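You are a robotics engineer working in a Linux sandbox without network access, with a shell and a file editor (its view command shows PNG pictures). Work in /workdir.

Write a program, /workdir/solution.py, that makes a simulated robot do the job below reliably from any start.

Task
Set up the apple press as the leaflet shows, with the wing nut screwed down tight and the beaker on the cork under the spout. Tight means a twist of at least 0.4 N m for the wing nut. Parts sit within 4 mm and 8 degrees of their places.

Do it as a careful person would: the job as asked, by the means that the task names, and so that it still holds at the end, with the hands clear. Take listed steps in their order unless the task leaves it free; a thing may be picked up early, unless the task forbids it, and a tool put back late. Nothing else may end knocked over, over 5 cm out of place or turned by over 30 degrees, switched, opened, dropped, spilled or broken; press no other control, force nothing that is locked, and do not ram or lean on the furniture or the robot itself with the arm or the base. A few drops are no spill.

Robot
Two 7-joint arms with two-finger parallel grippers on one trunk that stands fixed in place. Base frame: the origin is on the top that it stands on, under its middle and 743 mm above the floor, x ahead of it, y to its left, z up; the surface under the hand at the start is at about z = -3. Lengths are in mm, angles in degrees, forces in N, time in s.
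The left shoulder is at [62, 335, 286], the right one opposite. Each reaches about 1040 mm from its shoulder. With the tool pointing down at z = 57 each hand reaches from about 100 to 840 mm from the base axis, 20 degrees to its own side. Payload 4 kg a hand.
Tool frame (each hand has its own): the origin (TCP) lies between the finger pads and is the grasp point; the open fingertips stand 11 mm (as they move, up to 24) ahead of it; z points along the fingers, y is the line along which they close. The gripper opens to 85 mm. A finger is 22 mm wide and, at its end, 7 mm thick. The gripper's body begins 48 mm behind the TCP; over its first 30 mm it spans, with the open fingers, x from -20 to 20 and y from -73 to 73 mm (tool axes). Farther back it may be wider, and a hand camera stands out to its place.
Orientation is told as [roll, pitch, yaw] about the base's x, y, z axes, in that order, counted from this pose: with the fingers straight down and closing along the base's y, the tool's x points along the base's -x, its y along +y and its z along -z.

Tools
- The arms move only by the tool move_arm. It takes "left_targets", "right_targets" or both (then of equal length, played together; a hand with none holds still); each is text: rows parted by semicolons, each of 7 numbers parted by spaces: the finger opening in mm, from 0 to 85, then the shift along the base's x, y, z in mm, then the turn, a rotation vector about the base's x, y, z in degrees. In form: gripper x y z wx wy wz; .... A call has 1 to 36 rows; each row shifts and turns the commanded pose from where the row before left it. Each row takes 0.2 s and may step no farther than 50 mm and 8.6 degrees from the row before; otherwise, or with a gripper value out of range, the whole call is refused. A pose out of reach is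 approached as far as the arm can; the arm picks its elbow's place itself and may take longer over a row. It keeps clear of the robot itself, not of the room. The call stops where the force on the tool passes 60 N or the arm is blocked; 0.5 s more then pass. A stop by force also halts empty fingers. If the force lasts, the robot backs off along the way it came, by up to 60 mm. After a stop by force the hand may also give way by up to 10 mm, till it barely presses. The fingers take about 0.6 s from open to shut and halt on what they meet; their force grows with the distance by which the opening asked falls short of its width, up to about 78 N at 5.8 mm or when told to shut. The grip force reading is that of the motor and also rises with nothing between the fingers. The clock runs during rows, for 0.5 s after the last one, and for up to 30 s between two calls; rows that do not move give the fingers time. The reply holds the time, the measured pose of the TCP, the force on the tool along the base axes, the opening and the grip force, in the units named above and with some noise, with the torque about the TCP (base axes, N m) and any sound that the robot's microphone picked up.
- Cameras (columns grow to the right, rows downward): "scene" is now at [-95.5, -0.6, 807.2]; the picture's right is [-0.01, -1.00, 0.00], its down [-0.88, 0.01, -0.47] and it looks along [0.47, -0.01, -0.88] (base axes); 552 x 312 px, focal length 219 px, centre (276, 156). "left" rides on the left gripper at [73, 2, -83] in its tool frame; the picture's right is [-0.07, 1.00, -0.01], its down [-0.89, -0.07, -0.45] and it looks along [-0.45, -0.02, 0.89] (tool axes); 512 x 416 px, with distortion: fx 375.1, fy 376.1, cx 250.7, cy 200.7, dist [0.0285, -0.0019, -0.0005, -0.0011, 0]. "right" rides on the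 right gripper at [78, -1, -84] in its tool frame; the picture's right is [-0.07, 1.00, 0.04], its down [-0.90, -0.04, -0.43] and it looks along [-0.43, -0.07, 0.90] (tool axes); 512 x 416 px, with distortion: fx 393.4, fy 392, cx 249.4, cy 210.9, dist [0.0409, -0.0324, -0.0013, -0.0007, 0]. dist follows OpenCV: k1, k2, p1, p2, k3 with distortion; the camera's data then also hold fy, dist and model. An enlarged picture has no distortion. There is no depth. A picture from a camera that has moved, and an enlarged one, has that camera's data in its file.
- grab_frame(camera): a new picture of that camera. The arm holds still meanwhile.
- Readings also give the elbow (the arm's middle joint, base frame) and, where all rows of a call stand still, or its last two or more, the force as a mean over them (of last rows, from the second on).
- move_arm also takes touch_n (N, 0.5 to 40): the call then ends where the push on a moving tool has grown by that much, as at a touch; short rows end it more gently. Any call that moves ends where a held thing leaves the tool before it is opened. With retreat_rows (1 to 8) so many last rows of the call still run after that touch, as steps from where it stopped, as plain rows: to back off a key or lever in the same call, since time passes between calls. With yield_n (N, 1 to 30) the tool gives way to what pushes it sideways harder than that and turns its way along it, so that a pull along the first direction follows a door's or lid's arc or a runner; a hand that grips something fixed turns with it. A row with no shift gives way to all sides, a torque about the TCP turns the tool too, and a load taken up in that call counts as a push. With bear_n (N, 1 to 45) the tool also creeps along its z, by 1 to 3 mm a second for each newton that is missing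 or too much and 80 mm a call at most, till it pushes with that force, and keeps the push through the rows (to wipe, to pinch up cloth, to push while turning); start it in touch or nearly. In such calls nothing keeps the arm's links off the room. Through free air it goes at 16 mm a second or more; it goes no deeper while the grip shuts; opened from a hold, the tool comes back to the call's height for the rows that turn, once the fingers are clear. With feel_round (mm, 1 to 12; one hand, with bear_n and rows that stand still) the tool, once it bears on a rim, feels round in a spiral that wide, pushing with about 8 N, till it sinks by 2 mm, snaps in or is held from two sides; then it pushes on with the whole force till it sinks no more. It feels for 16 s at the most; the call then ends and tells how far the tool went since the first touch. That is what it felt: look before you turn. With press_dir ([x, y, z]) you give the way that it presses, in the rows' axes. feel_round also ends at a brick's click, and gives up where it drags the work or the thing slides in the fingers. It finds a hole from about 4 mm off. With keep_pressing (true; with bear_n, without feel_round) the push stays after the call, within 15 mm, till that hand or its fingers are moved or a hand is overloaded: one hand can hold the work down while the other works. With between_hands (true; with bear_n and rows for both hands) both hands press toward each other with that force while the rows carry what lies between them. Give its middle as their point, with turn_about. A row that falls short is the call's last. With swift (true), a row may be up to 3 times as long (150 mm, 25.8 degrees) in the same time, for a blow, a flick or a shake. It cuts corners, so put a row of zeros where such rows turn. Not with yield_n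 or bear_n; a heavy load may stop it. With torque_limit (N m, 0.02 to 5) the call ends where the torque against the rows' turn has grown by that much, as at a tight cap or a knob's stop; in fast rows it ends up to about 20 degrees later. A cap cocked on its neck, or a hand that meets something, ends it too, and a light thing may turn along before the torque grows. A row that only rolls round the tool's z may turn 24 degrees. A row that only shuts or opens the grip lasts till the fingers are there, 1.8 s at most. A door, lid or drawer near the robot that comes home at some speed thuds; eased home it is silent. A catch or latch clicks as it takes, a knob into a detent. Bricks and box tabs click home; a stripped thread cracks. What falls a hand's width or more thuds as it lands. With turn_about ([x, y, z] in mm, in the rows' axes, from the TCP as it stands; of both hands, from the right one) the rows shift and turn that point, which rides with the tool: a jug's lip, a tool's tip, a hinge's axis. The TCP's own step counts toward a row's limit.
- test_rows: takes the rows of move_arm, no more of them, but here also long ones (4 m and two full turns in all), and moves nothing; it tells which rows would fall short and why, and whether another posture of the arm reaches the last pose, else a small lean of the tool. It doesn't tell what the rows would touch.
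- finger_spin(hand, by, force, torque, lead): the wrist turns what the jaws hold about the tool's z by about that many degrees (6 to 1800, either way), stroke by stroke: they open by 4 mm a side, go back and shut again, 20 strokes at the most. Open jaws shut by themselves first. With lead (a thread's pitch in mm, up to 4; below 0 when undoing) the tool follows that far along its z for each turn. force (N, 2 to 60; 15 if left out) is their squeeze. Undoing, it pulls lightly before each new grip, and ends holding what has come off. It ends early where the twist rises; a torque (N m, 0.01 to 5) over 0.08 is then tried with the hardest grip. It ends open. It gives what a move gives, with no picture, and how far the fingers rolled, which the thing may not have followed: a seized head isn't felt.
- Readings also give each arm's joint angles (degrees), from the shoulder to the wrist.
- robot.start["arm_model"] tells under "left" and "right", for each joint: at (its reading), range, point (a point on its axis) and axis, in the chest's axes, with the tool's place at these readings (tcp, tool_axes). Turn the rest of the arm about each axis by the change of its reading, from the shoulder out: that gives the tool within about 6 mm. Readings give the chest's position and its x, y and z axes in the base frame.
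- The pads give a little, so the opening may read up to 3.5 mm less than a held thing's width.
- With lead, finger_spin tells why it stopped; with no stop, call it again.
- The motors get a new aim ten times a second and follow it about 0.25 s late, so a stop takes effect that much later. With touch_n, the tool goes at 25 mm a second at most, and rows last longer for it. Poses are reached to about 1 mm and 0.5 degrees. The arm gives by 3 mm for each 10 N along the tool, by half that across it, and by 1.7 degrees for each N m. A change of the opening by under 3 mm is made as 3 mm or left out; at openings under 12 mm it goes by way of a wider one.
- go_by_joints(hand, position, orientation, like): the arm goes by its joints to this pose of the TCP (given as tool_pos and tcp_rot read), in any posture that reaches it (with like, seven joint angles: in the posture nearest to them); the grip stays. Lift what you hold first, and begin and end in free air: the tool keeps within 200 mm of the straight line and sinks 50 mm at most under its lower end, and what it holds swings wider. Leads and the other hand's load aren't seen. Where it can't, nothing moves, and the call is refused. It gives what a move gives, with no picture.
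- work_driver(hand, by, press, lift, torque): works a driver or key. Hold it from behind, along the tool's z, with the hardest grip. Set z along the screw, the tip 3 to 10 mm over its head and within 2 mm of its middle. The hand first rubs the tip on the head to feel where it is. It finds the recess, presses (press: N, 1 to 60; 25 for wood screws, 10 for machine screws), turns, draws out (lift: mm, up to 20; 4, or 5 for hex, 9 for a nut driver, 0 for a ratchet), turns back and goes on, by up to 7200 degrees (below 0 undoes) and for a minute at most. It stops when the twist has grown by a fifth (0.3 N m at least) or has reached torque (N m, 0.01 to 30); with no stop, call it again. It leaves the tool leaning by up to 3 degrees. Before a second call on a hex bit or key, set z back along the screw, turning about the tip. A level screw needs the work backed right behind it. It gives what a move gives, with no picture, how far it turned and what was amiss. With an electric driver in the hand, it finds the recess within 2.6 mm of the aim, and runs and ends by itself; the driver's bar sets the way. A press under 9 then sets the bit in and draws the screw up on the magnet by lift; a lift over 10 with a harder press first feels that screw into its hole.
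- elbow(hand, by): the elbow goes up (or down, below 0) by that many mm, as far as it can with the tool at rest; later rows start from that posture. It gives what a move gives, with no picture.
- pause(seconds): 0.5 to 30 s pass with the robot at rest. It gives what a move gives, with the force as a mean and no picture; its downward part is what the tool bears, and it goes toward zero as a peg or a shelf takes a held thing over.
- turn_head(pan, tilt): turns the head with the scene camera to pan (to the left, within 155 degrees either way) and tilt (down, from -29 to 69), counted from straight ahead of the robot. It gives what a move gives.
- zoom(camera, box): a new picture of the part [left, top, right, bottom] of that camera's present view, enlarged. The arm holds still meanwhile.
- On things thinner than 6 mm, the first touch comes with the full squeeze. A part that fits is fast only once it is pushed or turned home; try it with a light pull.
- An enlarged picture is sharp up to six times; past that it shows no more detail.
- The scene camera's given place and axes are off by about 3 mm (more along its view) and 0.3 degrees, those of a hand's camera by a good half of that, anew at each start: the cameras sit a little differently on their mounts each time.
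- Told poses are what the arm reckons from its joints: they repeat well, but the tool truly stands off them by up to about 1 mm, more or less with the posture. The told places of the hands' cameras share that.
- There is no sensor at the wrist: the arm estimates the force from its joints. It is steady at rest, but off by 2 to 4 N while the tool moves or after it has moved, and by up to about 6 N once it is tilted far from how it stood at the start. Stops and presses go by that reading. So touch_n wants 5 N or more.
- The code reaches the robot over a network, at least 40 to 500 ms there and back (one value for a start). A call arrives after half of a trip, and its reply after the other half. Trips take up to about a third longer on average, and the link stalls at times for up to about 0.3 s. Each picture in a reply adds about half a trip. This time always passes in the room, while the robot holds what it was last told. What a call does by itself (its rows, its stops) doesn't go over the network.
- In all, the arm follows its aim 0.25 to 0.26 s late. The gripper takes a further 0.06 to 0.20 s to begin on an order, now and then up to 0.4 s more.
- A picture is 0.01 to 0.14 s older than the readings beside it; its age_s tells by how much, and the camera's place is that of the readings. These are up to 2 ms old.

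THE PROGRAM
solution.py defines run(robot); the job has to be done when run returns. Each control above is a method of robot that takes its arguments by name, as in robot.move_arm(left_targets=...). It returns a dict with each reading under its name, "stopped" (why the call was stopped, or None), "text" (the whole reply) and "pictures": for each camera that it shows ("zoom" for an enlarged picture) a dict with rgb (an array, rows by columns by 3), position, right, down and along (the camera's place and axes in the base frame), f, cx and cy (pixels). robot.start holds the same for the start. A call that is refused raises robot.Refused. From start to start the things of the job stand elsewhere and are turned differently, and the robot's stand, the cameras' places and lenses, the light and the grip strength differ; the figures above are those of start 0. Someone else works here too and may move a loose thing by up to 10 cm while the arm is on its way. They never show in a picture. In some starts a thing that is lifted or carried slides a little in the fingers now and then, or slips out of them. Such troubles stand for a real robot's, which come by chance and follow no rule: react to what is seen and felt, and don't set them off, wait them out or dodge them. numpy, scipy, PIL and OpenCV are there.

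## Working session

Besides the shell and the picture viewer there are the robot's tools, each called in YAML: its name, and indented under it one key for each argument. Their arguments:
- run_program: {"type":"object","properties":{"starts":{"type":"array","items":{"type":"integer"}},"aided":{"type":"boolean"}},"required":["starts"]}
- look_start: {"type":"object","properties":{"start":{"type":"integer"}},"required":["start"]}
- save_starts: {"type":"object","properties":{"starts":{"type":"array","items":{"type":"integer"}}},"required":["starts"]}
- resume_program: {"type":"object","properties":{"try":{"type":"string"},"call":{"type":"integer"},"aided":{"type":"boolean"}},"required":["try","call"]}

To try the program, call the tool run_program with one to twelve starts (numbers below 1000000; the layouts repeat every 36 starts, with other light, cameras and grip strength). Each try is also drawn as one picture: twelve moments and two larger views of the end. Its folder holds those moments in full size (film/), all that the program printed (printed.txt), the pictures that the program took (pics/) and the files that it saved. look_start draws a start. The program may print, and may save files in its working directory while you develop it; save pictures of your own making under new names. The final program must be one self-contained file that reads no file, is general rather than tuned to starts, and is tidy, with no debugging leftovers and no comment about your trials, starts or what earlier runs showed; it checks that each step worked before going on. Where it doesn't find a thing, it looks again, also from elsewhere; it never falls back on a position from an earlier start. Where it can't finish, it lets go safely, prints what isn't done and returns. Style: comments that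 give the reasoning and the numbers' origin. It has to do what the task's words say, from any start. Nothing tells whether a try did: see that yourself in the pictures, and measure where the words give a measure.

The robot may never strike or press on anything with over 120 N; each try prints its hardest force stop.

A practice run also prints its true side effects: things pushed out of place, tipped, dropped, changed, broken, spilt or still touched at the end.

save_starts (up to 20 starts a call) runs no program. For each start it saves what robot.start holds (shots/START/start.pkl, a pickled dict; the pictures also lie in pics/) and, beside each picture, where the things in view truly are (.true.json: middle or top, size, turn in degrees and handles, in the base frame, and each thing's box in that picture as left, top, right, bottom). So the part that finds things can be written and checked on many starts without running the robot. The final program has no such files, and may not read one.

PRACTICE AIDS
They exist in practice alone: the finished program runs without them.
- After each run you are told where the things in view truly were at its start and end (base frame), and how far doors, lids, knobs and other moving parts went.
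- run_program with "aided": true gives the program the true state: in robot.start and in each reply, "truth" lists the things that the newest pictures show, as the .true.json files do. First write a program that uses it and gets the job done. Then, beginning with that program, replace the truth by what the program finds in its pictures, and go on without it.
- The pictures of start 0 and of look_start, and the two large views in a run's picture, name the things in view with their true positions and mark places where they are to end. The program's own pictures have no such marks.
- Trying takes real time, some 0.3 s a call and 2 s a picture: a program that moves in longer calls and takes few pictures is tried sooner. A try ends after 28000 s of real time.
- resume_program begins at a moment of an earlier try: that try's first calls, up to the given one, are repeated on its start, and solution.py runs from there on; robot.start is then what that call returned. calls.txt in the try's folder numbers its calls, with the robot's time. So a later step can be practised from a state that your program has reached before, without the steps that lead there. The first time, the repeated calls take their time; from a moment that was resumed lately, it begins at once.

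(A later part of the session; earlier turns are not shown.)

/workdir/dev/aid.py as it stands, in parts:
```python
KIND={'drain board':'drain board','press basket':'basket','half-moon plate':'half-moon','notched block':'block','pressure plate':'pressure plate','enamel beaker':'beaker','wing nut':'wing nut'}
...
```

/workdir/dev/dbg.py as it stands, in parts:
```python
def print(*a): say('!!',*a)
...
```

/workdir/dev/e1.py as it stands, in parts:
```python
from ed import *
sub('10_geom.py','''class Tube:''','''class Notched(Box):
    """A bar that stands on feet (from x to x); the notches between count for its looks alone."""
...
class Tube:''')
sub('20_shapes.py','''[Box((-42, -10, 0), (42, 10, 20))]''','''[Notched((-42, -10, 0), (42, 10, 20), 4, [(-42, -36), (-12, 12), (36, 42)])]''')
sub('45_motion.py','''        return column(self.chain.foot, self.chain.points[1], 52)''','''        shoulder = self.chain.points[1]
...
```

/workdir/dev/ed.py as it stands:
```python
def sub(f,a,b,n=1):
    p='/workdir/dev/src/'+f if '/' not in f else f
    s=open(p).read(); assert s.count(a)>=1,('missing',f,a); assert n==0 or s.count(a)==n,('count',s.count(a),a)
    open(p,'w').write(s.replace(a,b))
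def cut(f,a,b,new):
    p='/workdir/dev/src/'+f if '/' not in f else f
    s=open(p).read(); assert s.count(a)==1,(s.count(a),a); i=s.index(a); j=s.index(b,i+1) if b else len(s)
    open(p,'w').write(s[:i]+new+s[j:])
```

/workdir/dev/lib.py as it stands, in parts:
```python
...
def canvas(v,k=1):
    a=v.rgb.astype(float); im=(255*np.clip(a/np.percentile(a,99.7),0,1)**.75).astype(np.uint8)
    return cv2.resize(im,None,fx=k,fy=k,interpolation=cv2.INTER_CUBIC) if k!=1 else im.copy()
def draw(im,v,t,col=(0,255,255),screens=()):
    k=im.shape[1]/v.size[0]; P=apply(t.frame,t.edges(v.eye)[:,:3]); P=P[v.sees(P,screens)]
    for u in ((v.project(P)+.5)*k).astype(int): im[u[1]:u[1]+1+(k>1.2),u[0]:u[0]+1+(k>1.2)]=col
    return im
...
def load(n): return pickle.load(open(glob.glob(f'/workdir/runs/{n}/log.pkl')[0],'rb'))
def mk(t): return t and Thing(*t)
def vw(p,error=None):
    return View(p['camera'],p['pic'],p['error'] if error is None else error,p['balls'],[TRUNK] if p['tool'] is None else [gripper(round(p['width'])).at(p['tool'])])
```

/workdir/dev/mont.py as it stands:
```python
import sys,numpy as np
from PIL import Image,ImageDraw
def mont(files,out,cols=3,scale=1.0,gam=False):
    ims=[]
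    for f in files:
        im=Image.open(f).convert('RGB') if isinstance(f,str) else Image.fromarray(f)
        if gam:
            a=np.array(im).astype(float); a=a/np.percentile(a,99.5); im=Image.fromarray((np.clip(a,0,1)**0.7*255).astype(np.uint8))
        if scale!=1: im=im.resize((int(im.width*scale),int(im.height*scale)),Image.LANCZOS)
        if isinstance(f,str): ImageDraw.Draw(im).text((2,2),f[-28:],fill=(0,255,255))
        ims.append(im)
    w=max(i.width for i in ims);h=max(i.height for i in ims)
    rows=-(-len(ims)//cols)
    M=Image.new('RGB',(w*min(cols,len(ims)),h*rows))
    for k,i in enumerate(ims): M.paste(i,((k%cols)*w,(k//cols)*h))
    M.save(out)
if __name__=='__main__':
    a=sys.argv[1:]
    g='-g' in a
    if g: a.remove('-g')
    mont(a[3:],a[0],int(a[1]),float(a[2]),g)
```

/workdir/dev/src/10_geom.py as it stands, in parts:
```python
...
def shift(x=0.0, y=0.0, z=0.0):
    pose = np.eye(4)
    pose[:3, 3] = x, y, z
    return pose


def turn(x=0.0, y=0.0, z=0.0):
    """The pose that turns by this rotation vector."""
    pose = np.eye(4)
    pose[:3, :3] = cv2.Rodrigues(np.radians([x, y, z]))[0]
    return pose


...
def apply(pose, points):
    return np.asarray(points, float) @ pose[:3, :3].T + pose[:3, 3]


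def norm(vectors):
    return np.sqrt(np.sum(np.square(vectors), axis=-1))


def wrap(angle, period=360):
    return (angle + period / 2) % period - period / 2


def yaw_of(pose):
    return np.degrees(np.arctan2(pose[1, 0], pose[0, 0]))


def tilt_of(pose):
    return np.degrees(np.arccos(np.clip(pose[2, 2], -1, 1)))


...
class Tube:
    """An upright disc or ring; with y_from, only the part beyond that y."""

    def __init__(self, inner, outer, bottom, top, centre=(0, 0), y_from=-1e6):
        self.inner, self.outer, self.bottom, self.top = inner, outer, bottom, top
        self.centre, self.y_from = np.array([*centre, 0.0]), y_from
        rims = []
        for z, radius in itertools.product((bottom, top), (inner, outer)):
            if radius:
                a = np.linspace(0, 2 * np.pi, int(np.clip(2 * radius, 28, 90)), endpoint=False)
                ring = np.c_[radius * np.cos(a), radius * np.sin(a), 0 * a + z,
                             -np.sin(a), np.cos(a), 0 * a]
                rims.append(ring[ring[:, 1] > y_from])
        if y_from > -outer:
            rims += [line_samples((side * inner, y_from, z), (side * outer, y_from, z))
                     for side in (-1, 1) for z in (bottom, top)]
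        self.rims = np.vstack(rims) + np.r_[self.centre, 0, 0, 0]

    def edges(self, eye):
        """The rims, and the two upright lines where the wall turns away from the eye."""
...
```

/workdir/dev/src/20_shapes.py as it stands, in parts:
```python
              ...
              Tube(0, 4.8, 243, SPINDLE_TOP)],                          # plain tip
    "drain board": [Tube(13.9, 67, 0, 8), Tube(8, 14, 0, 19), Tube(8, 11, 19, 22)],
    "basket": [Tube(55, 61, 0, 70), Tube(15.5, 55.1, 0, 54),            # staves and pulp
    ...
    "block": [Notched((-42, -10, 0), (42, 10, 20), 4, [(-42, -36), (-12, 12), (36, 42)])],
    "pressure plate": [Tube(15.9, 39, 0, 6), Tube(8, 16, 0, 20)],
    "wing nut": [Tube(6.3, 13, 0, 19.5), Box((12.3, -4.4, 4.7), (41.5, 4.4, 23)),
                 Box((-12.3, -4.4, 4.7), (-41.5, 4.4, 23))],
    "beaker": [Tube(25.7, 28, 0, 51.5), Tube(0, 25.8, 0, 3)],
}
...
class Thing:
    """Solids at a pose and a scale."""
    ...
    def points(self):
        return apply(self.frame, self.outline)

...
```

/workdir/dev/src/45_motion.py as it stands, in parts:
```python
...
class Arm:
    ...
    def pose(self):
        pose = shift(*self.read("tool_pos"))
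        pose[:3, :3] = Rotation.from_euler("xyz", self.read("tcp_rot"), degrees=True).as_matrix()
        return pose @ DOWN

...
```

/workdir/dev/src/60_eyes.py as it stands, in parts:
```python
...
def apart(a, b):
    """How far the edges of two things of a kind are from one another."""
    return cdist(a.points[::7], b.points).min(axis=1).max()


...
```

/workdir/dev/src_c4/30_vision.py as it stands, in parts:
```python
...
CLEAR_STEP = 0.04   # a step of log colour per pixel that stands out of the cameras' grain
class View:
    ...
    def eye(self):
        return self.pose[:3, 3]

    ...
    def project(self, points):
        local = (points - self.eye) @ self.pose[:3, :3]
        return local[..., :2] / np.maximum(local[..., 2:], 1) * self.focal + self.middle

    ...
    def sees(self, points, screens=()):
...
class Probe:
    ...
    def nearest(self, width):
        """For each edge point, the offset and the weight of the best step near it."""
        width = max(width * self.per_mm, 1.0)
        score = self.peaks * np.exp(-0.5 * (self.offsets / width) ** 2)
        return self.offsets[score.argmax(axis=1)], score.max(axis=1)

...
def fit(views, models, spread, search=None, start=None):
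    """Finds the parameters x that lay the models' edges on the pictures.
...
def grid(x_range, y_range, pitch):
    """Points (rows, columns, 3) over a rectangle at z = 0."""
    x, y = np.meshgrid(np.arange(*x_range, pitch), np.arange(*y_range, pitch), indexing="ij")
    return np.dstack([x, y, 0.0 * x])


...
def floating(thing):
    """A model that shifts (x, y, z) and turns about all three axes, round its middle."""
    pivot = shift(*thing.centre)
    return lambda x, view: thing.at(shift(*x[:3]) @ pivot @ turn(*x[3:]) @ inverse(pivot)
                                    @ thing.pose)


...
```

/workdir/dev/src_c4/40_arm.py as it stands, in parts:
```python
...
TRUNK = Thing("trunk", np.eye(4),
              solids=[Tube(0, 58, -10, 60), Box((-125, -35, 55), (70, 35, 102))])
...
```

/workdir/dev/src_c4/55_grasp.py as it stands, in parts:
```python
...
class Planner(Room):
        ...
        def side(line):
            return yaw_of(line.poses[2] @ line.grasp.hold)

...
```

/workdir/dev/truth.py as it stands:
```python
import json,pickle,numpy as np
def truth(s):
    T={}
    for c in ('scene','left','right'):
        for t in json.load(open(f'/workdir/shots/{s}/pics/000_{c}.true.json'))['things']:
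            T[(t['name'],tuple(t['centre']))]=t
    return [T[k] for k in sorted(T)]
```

View /workdir/dev/v.png

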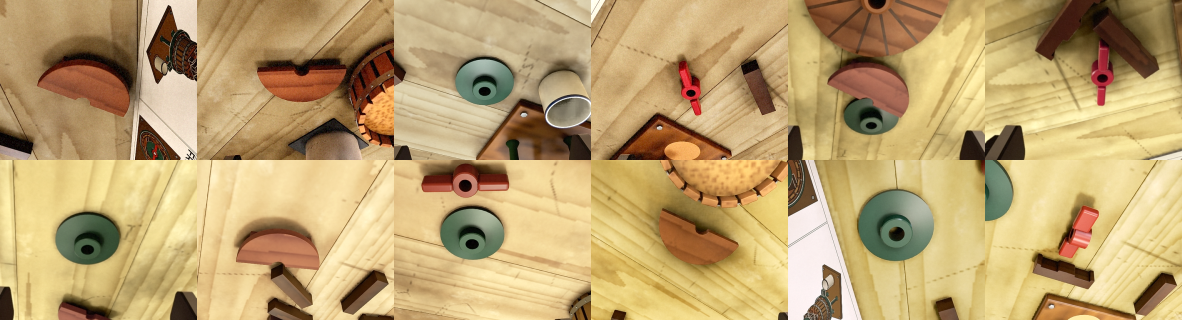

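View /workdir/runs/030_start1/film.png

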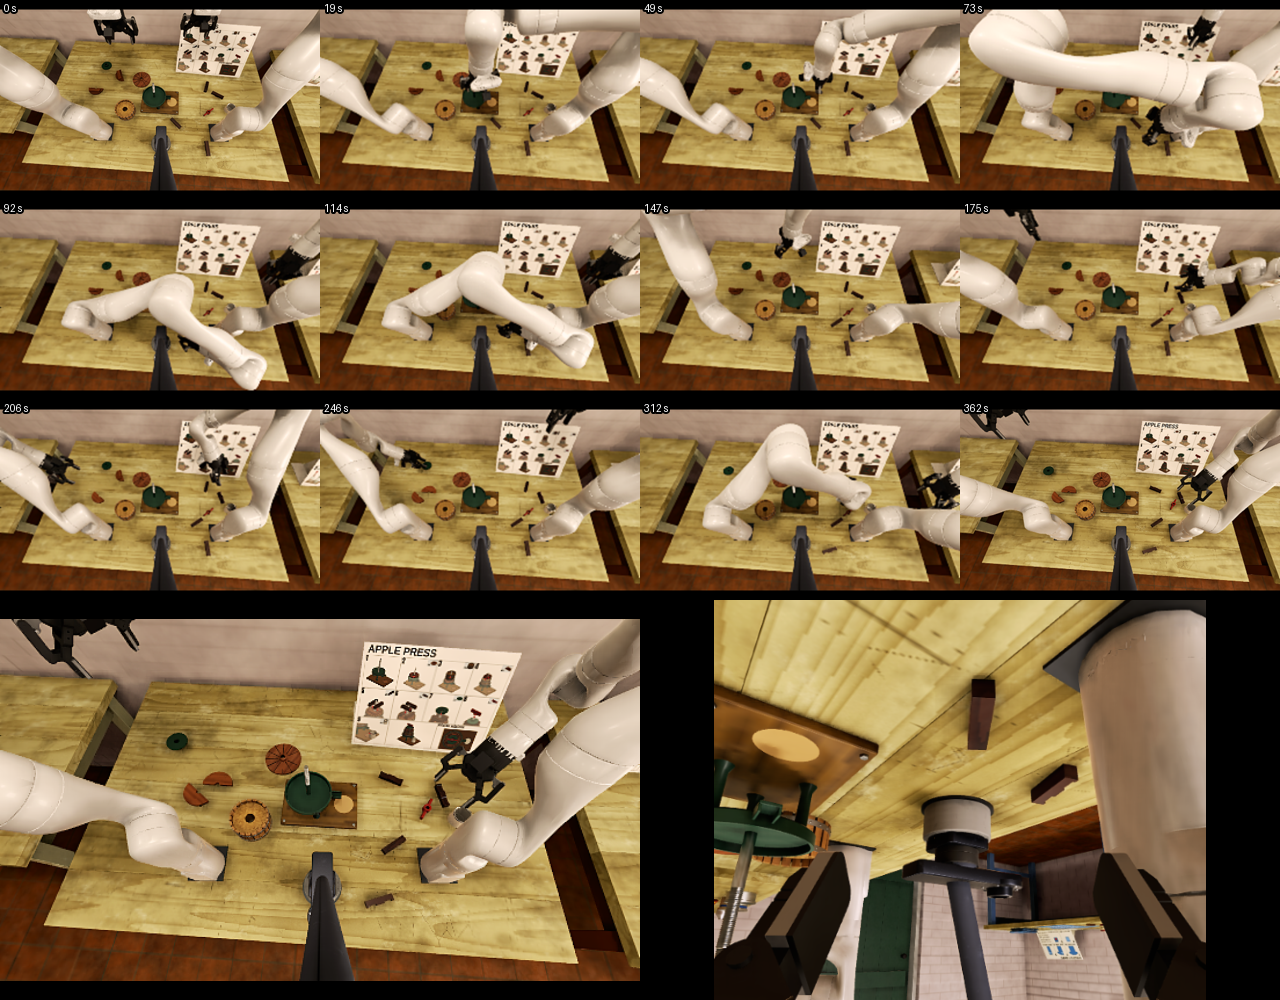

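```bash
cd /workdir/dev; export OMP_NUM_THREADS=1 OPENBLAS_NUM_THREADS=1; python3 - <<'E'
from lib import *
for s in (1,3,4):
    L=load('030_start%d'%s); print([(p['call'],len(p['truth'] or [])) for p in L['pics']][18:60])
E
```

```text
[(38, 12), (39, 12), (40, 12), (41, 12), (42, 12), (46, 12), (48, 12), (52, 12), (54, 12), (62, 12), (63, 12), (68, 12), (70, 11), (73, 11), (79, 12), (81, 12), (89, 0), (90, 0), (93, 0), (95, 0), (103, 0), (104, 0), (107, 0), (109, 0), (117, 0), (118, 0), (123, 0), (125, 0), (133, 0), (134, 0), (138, 0), (140, 0), (148, 0), (149, 0), (156, 0), (158, 0), (166, 0), (167, 0), (172, 0), (174, 0), (182, 0), (183, 0)]
[(46, 12), (48, 12), (52, 12), (54, 12), (62, 12), (63, 12), (66, 12), (68, 12), (70, 12), (73, 12), (75, 12), (83, 12), (84, 12), (86, 12), (88, 12), (90, 12), (93, 11), (95, 11), (103, 0), (104, 0), (108, 0), (110, 0), (118, 0), (119, 0), (122, 0), (124, 0), (132, 0), (133, 0), (137, 0), (139, 0), (149, 0), (151, 0), (159, 0), (160, 0)]
[(37, 11), (38, 12), (39, 11), (40, 11), (41, 11), (46, 11), (50, 11), (52, 11), (60, 12), (61, 11), (63, 11), (65, 11), (67, 11), (70, 11), (72, 11), (80, 12), (81, 11), (83, 11), (85, 11), (88, 11), (91, 11), (93, 11), (101, 11), (102, 11), (106, 11), (108, 11), (110, 11), (113, 11), (115, 12), (123, 12), (124, 11), (126, 11), (128, 11), (130, 11), (133, 11), (135, 11), (143, 11), (144, 11), (147, 11), (149, 11), (152, 11), (155, 11)]
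```

```bash
cd /workdir/dev; export OMP_NUM_THREADS=1 OPENBLAS_NUM_THREADS=1; cat > src/37_fallen.py <<'E'


# --------------------------------------------------------------------------------------
# A part that has fallen may lie any way up, and on or against other things. Pictures
# from several sides tell how.
# --------------------------------------------------------------------------------------

# Turns (about x and y) that bring a part on to the other faces on which it can rest.
FACES = {"half-moon": [(180, 0), (133, 0), (90, 0)], "block": [(90, 0), (180, 0), (0, 90)],
         "pressure plate": [(180, 0)], "wing nut": [(90, 0), (180, 0)],
         "beaker": [(0, -90), (180, 0)], "basket": [(0, -90)], "drain board": []}


def faces(part):
    """The poses in which a part rests on the plane z = 0, the upright one first."""
    turns = [turn(x, y) for x, y in [(0, 0), *FACES[part.kind]]]
    return [shift(z=-part.at(pose).points[:, 2].min()) @ pose for pose in turns]


def centred(part, pose, centre):
    """The part turned as in this pose, with its middle at that point."""
    return part.at(shift(*(centre - part.at(pose).centre)) @ pose)


def edge_field(view, per_mm):
    """Which way the picture's edges run, as doubled angles, smeared over 2 mm to each side."""
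    down, right = np.gradient(cv2.GaussianBlur(view.image, (0, 0), 0.4 * per_mm), axis=(0, 1))
    steps = -np.sum((right + 1j * down) ** 2, axis=-1) * per_mm ** 2
    field = steps / (np.abs(steps) + (2 * CLEAR_STEP) ** 2)
    return ndimage.gaussian_filter(field.astype(np.complex64), 2 * per_mm)


def likely_poses(views, part, centres, screens, count=10):
    """Tries the part at all the centres, in many attitudes; returns the best matches."""
    middle = centres.mean(axis=0)
    attitudes = [turn(z=yaw) @ face for face in faces(part) for yaw in range(0, 360, 6)]
    attitudes += [turn(*spin) for spin in Rotation.random(700, 0).as_rotvec(degrees=True)]
    things = [centred(part, pose, middle) for pose in attitudes]
    scores = np.zeros((len(things), len(centres)))
    for view in views:
        seen, away = view.sees(centres, screens), norm(middle - view.eye)
        if not seen.any():
            continue
        field = edge_field(view, view.focal / away)
        field = np.dstack([field.real, field.imag])
        at = view.project(centres[seen]).astype(np.float32)[:, None]
        size = (away / norm(centres[seen] - view.eye)).astype(np.float32)[:, None, None]
        for score, thing in zip(scores, things):
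            edges = thing.edges(view.eye)
            edges = edges[np.linspace(0, len(edges) - 1, 40).astype(int)]
            pixels = view.project(apply(thing.frame, edges[:, :3]))
            x, y = (view.project(apply(thing.frame, edges[:, :3] + edges[:, 3:])) - pixels).T
            wanted = np.float32(np.c_[x * x - y * y, 2 * x * y] / (x * x + y * y + 1e-9)[:, None])
            found = cv2.remap(field, at + size * np.float32(pixels - view.project(middle)), None,
                              cv2.INTER_NEAREST)
            score[seen] += found.reshape(len(at), -1) @ wanted.ravel()
    best = []
    for k in np.argsort(-scores.max(axis=1))[:300]:
        thing = centred(part, things[k].pose, centres[scores[k].argmax()])
        if len(best) < count and all(apart(thing, other) > 7 for other in best):
            best.append(thing)
    return best


def recognise(views, part, centres, screens):
    """How a part lies whose middle is near one of the centres, and how sure that is (0 to 1)."""
    def refined(thing, reach):
        model = floating(thing)
        result = fit(views, [(model, screens)], reach * np.array([1, 1, 1, 2, 2, 2]))
        return result.support * min(1, 0.4 + result.share), model(result.x, None)

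    def best(found):
        return max(found, key=lambda each: each[0])

    found = [refined(refined(thing, 3)[1], 1.5)
             for thing in likely_poses(views, part, centres, screens)]
    # The coarse search hardly tells a part's ends and sides apart, so all of them are tried.
    thing = best(found)[1]
    return best(refined(centred(part, thing.pose @ turn(x=roll), thing.centre), 1.5)
                for roll in (0, 90, 180, 270))
E
cat > t11.py <<'E'
from lib import *
def cases(pref):
    for d in sorted(glob.glob('../runs/%s*'%pref)):
        L=pickle.load(open(d+'/log.pkl','rb'))
        for kind,target,P in L.get('cases',[]):
            if P: yield d[8:],kind,target,[L['pics'][k] for k in P]
if __name__=='__main__':
  ims=[]
  for n,(d,kind,target,P) in enumerate(cases('030')):
    if n%2!=int(sys.argv[1]): continue
    press=mk(P[0]['press']); V=[vw(p) for p in P]; t0=time.time()
    screens=[TRUNK,press]+[mk(t) for t in P[0]['loose']]
    C=np.vstack([grid((-24,25),(-24,25),4).reshape(-1,3)+[*target[:2],press.pose[2,3]+z] for z in range(10,47,4)])
    m,th=recognise(V,Thing(kind,np.eye(4),press.scale),C,screens)
    T=[t for p in P for t in p['truth'] if KIND.get(t['name'])==kind]; t=min(T,key=lambda t:norm(t['centre']-target))
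    print(n,d[4:],kind,len(V),'m %.2f'%m,(th.centre-t['centre']).round(1),'tilt %d/%.0f'%(t['tilt'],tilt_of(th.pose)),'yaw %.0f'%wrap(yaw_of(th.pose)-t['yaw'],180),'%.0fs'%(time.time()-t0))
E
python3 t11.py 0 > a0.txt & python3 t11.py 1 > a1.txt; wait; sort -n a0.txt a1.txt
```

```text
0 start0 half-moon 3 m 0.85 [-0.2 -1.   0.4] tilt 180/180 yaw 0 4s
1 start0 block 2 m 0.81 [-0.1 -0.3  0.5] tilt 90/91 yaw 0 3s
2 start0 half-moon 2 m 0.89 [ 0.5 -0.3  0.1] tilt 180/179 yaw -0 3s
3 start0 pressure plate 3 m 0.80 [-0.2 -0.5 -0.4] tilt 0/0 yaw 70 5s
4 start0 beaker 3 m 0.86 [ 0.1 -0.   0.4] tilt 0/180 yaw 47 5s
5 start0 wing nut 3 m 0.73 [ 0.2 -0.5  0. ] tilt 0/1 yaw -0 4s
6 start1 block 3 m 0.78 [ 0.1 -0.2 -0.8] tilt 0/1 yaw 0 4s
7 start2 block 3 m 0.79 [-0.  -0.   0.2] tilt 90/89 yaw 0 4s
8 start2 half-moon 3 m 0.87 [-0.4  0.8 -0.1] tilt 180/180 yaw 0 4s
9 start2 block 3 m 0.83 [-0.5  0.1 -0.6] tilt 0/2 yaw -0 4s
10 start2 wing nut 3 m 0.71 [-0.2  1.  -0.6] tilt 0/2 yaw 0 4s
11 start2 pressure plate 3 m 0.82 [-0.5  0.6 -0.2] tilt 0/0 yaw 54 4s
12 start2 beaker 3 m 0.65 [ 0.1  1.2 -0.2] tilt 91/89 yaw -8 5s
13 start3 block 3 m 0.78 [ 0.2 -0.1  0.9] tilt 0/0 yaw -0 4s
14 start3 block 3 m 0.78 [ 0.5 -0.  -0.7] tilt 90/91 yaw 1 4s
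15 start3 block 3 m 0.83 [ 0.1  0.1 -0.7] tilt 90/89 yaw 0 4s
16 start4 half-moon 3 m 0.82 [-0.7 -0.   1. ] tilt 180/180 yaw -0 4s
17 start4 block 3 m 0.84 [0.  0.2 1.2] tilt 90/91 yaw -0 4s
18 start4 block 3 m 0.82 [ 0.7  0.6 -0.1] tilt 180/180 yaw -0 4s
19 start4 pressure plate 3 m 0.83 [-0.3  0.7 -0.7] tilt 0/0 yaw 37 5s
20 start4 block 3 m 0.81 [0.8 0.1 0.1] tilt 166/166 yaw 0 4s
21 start6 half-moon 3 m 0.85 [0.1 0.6 1. ] tilt 180/180 yaw 0 4s
22 start6 pressure plate 3 m 0.82 [0.4 0.6 0.4] tilt 0/0 yaw -77 5s
23 start6 block 3 m 0.84 [0.5 0.6 0.4] tilt 90/90 yaw -0 4s
24 start6 wing nut 3 m 0.75 [ 0.2  0.3 -0.7] tilt 90/91 yaw 0 4s
25 start6 beaker 3 m 0.68 [-0.3 -0.3 -0.1] tilt 92/89 yaw -84 5s
```

```bash
cd /workdir/dev; export OMP_NUM_THREADS=1 OPENBLAS_NUM_THREADS=1; cat > t12.py <<'E'
from t11 import *
ims=[]
for n,(d,kind,target,P) in enumerate(cases('030')):
    if kind!='beaker': continue
    press=mk(P[0]['press']); V=[vw(p) for p in P]
    screens=[TRUNK,press]+[mk(t) for t in P[0]['loose']]
    C=np.vstack([grid((-24,25),(-24,25),4).reshape(-1,3)+[*target[:2],press.pose[2,3]+z] for z in range(10,47,4)])
    m,th=recognise(V,Thing(kind,np.eye(4),press.scale),C,screens)
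    o=[]
    for roll in (0,180):
        t=centred(th,th.pose@turn(x=roll),th.centre); r=fit(V,[(floating(t),screens)],(1.5,1.5,1.5,3,3,3)); w=np.concatenate([p.nearest(.6)[1] for p in r.probes])
        o.append('tilt %.0f mean %.2f sum %.0f'%(tilt_of(t.pose),w.mean(),(w-.4).sum()))
    print(n,o)
    if n==4 and tilt_of(th.pose)>90: th=t
    for v in V:
        im=draw(canvas(v,2),v,th,(255,0,0)); c=(2*v.project(th.centre)).astype(int); r=int(2*48*v.focal/norm(v.eye-th.centre))
        ims.append(cv2.resize(im[max(c[1]-r,0):c[1]+r,max(c[0]-r,0):c[0]+r],(300,300),interpolation=cv2.INTER_AREA))
mont(ims,'v.png',3)
E
python3 t12.py
```

```text
4 ['tilt 180 mean 0.86 sum 303', 'tilt 0 mean 0.86 sum 227']
12 ['tilt 89 mean 0.65 sum 140', 'tilt 91 mean 0.60 sum 120']
25 ['tilt 89 mean 0.68 sum 150', 'tilt 91 mean 0.66 sum 155']
```

View /workdir/dev/v.png

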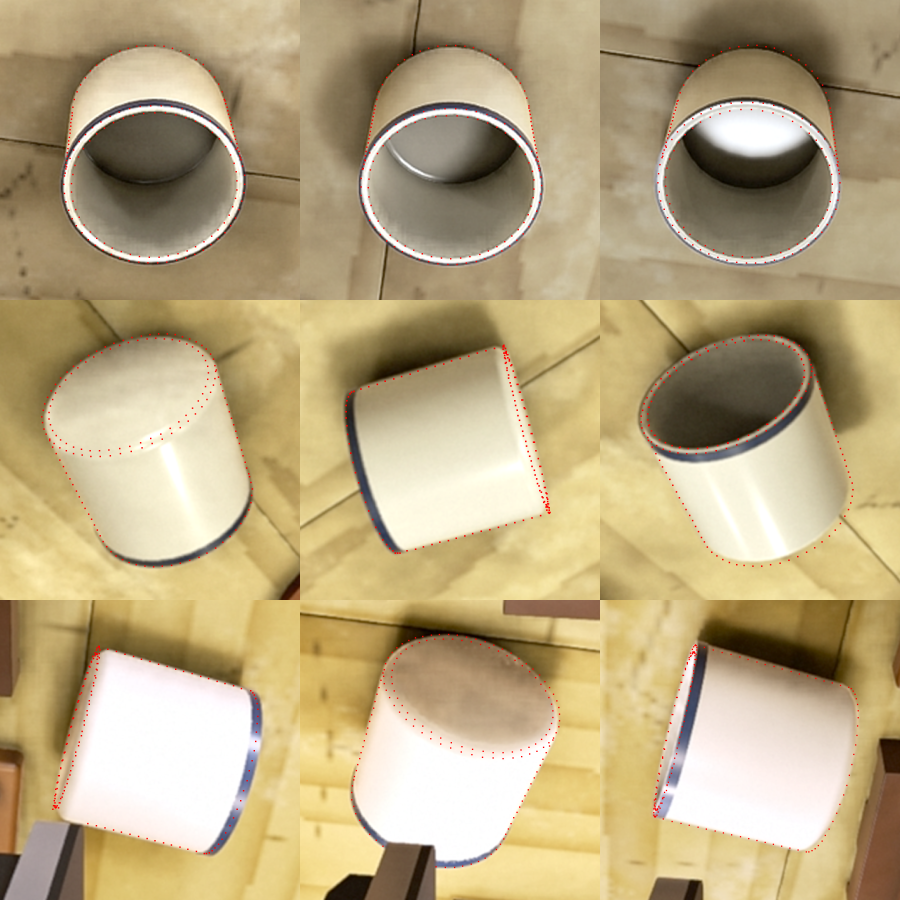

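```bash
cd /workdir/dev; export OMP_NUM_THREADS=1 OPENBLAS_NUM_THREADS=1; cat > e2.py <<'E'
from ed import *
cut('10_geom.py','''    """An upright disc or ring; with y_from''','''            if radius:''','''    """An upright disc or ring; with y_from, only the part beyond that y.

    `rings` (radius, z) are the circles that show on it, where these are not just its edges.
    """

    def __init__(self, inner, outer, bottom, top, centre=(0, 0), y_from=-1e6, rings=()):
        self.inner, self.outer, self.bottom, self.top = inner, outer, bottom, top
        self.centre, self.y_from = np.array([*centre, 0.0]), y_from
        rims = []
        for radius, z in rings or itertools.product((inner, outer), (bottom, top)):
''')
sub('20_shapes.py','''[Tube(25.7, 28, 0, 51.5), Tube(0, 25.8, 0, 3)],''','''[Tube(0, 25.8, 0, 3, rings=[(25.5, 3)]),                  # floor
               Tube(25.7, 28, 0, 51.5,                                  # wall, with a blue band
                    rings=[(28, 0), (28, 47.3), (28, 51.5), (25.7, 51.5)])],''')
E
python3 e2.py; python3 t12.py; cat > t13.py <<'E'
from t11 import *
for n,(d,kind,target,P) in enumerate(cases('030')):
    if kind not in('block','wing nut') or n%2!=int(sys.argv[1]): continue
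    press=mk(P[0]['press']); V=[vw(p) for p in P]
    screens=[TRUNK,press]+[mk(t) for t in P[0]['loose']]
    C=np.vstack([grid((-24,25),(-24,25),4).reshape(-1,3)+[*target[:2],press.pose[2,3]+z] for z in range(10,47,4)])
    m,th=recognise(V,Thing(kind,np.eye(4),press.scale),C,screens)
    o=[]
    for VV in [V]+[[v] for v in V]:
      o.append(np.array([fit(VV,[(floating(centred(th,th.pose@turn(x=roll),th.centre)),screens)],(1.5,1.5,1.5,3,3,3)).support for roll in (0,90,180,270)]))
    print(n,kind,'%.0f'%tilt_of(th.pose),*o)
E
python3 t13.py 0 > a0.txt & python3 t13.py 1 > a1.txt; wait; sort -n a0.txt a1.txt
```

```text
4 ['tilt 1 mean 0.86 sum 291', 'tilt 179 mean 0.85 sum 189']
12 ['tilt 91 mean 0.68 sum 134', 'tilt 89 mean 0.60 sum 108']
25 ['tilt 92 mean 0.65 sum 114', 'tilt 88 mean 0.58 sum 94']
1 block 91 [0.81 0.67 0.64 0.75] [0.9  0.72 0.65 0.76] [0.8  0.69 0.71 0.82]
5 wing nut 1 [0.73 0.54 0.69 0.52] [0.83 0.51 0.73 0.52] [0.77 0.61 0.7  0.6 ] [0.83 0.59 0.66 0.52]
6 block 1 [0.78 0.63 0.46 0.55] [0.89 0.74 0.55 0.64] [0.85 0.75 0.53 0.58] [0.86 0.63 0.55 0.63]
7 block 89 [0.79 0.56 0.55 0.72] [0.73 0.69 0.61 0.83] [0.86 0.64 0.56 0.77] [0.81 0.48 0.56 0.73]
9 block 2 [0.83 0.64 0.49 0.59] [0.91 0.73 0.53 0.6 ] [0.83 0.58 0.46 0.66] [0.86 0.69 0.53 0.58]
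10 wing nut 2 [0.72 0.41 0.61 0.43] [0.82 0.53 0.7  0.48] [0.77 0.42 0.64 0.46] [0.68 0.55 0.66 0.42]
13 block 0 [0.78 0.57 0.43 0.56] [0.86 0.59 0.5  0.72] [0.83 0.61 0.54 0.56] [0.89 0.71 0.5  0.63]
14 block 91 [0.78 0.56 0.53 0.68] [0.77 0.58 0.58 0.72] [0.81 0.57 0.58 0.72] [0.91 0.6  0.51 0.73]
15 block 89 [0.83 0.53 0.51 0.7 ] [0.83 0.49 0.56 0.71] [0.88 0.61 0.56 0.78] [0.91 0.58 0.53 0.73]
17 block 91 [0.83 0.53 0.53 0.72] [0.79 0.53 0.62 0.72] [0.91 0.63 0.62 0.87] [0.93 0.59 0.54 0.73]
18 block 180 [0.82 0.68 0.68 0.64] [0.86 0.56 0.64 0.82] [0.86 0.75 0.8  0.67] [0.86 0.85 0.61 0.53]
20 block 166 [0.81 0.6  0.65 0.64] [0.83 0.55 0.57 0.73] [0.85 0.62 0.71 0.71] [0.89 0.78 0.75 0.57]
23 block 90 [0.85 0.56 0.54 0.77] [0.88 0.52 0.65 0.89] [0.9  0.62 0.51 0.76] [0.93 0.62 0.54 0.76]
24 wing nut 91 [0.75 0.5  0.6  0.49] [0.84 0.42 0.65 0.41] [0.87 0.62 0.6  0.57] [0.83 0.51 0.52 0.51]
```

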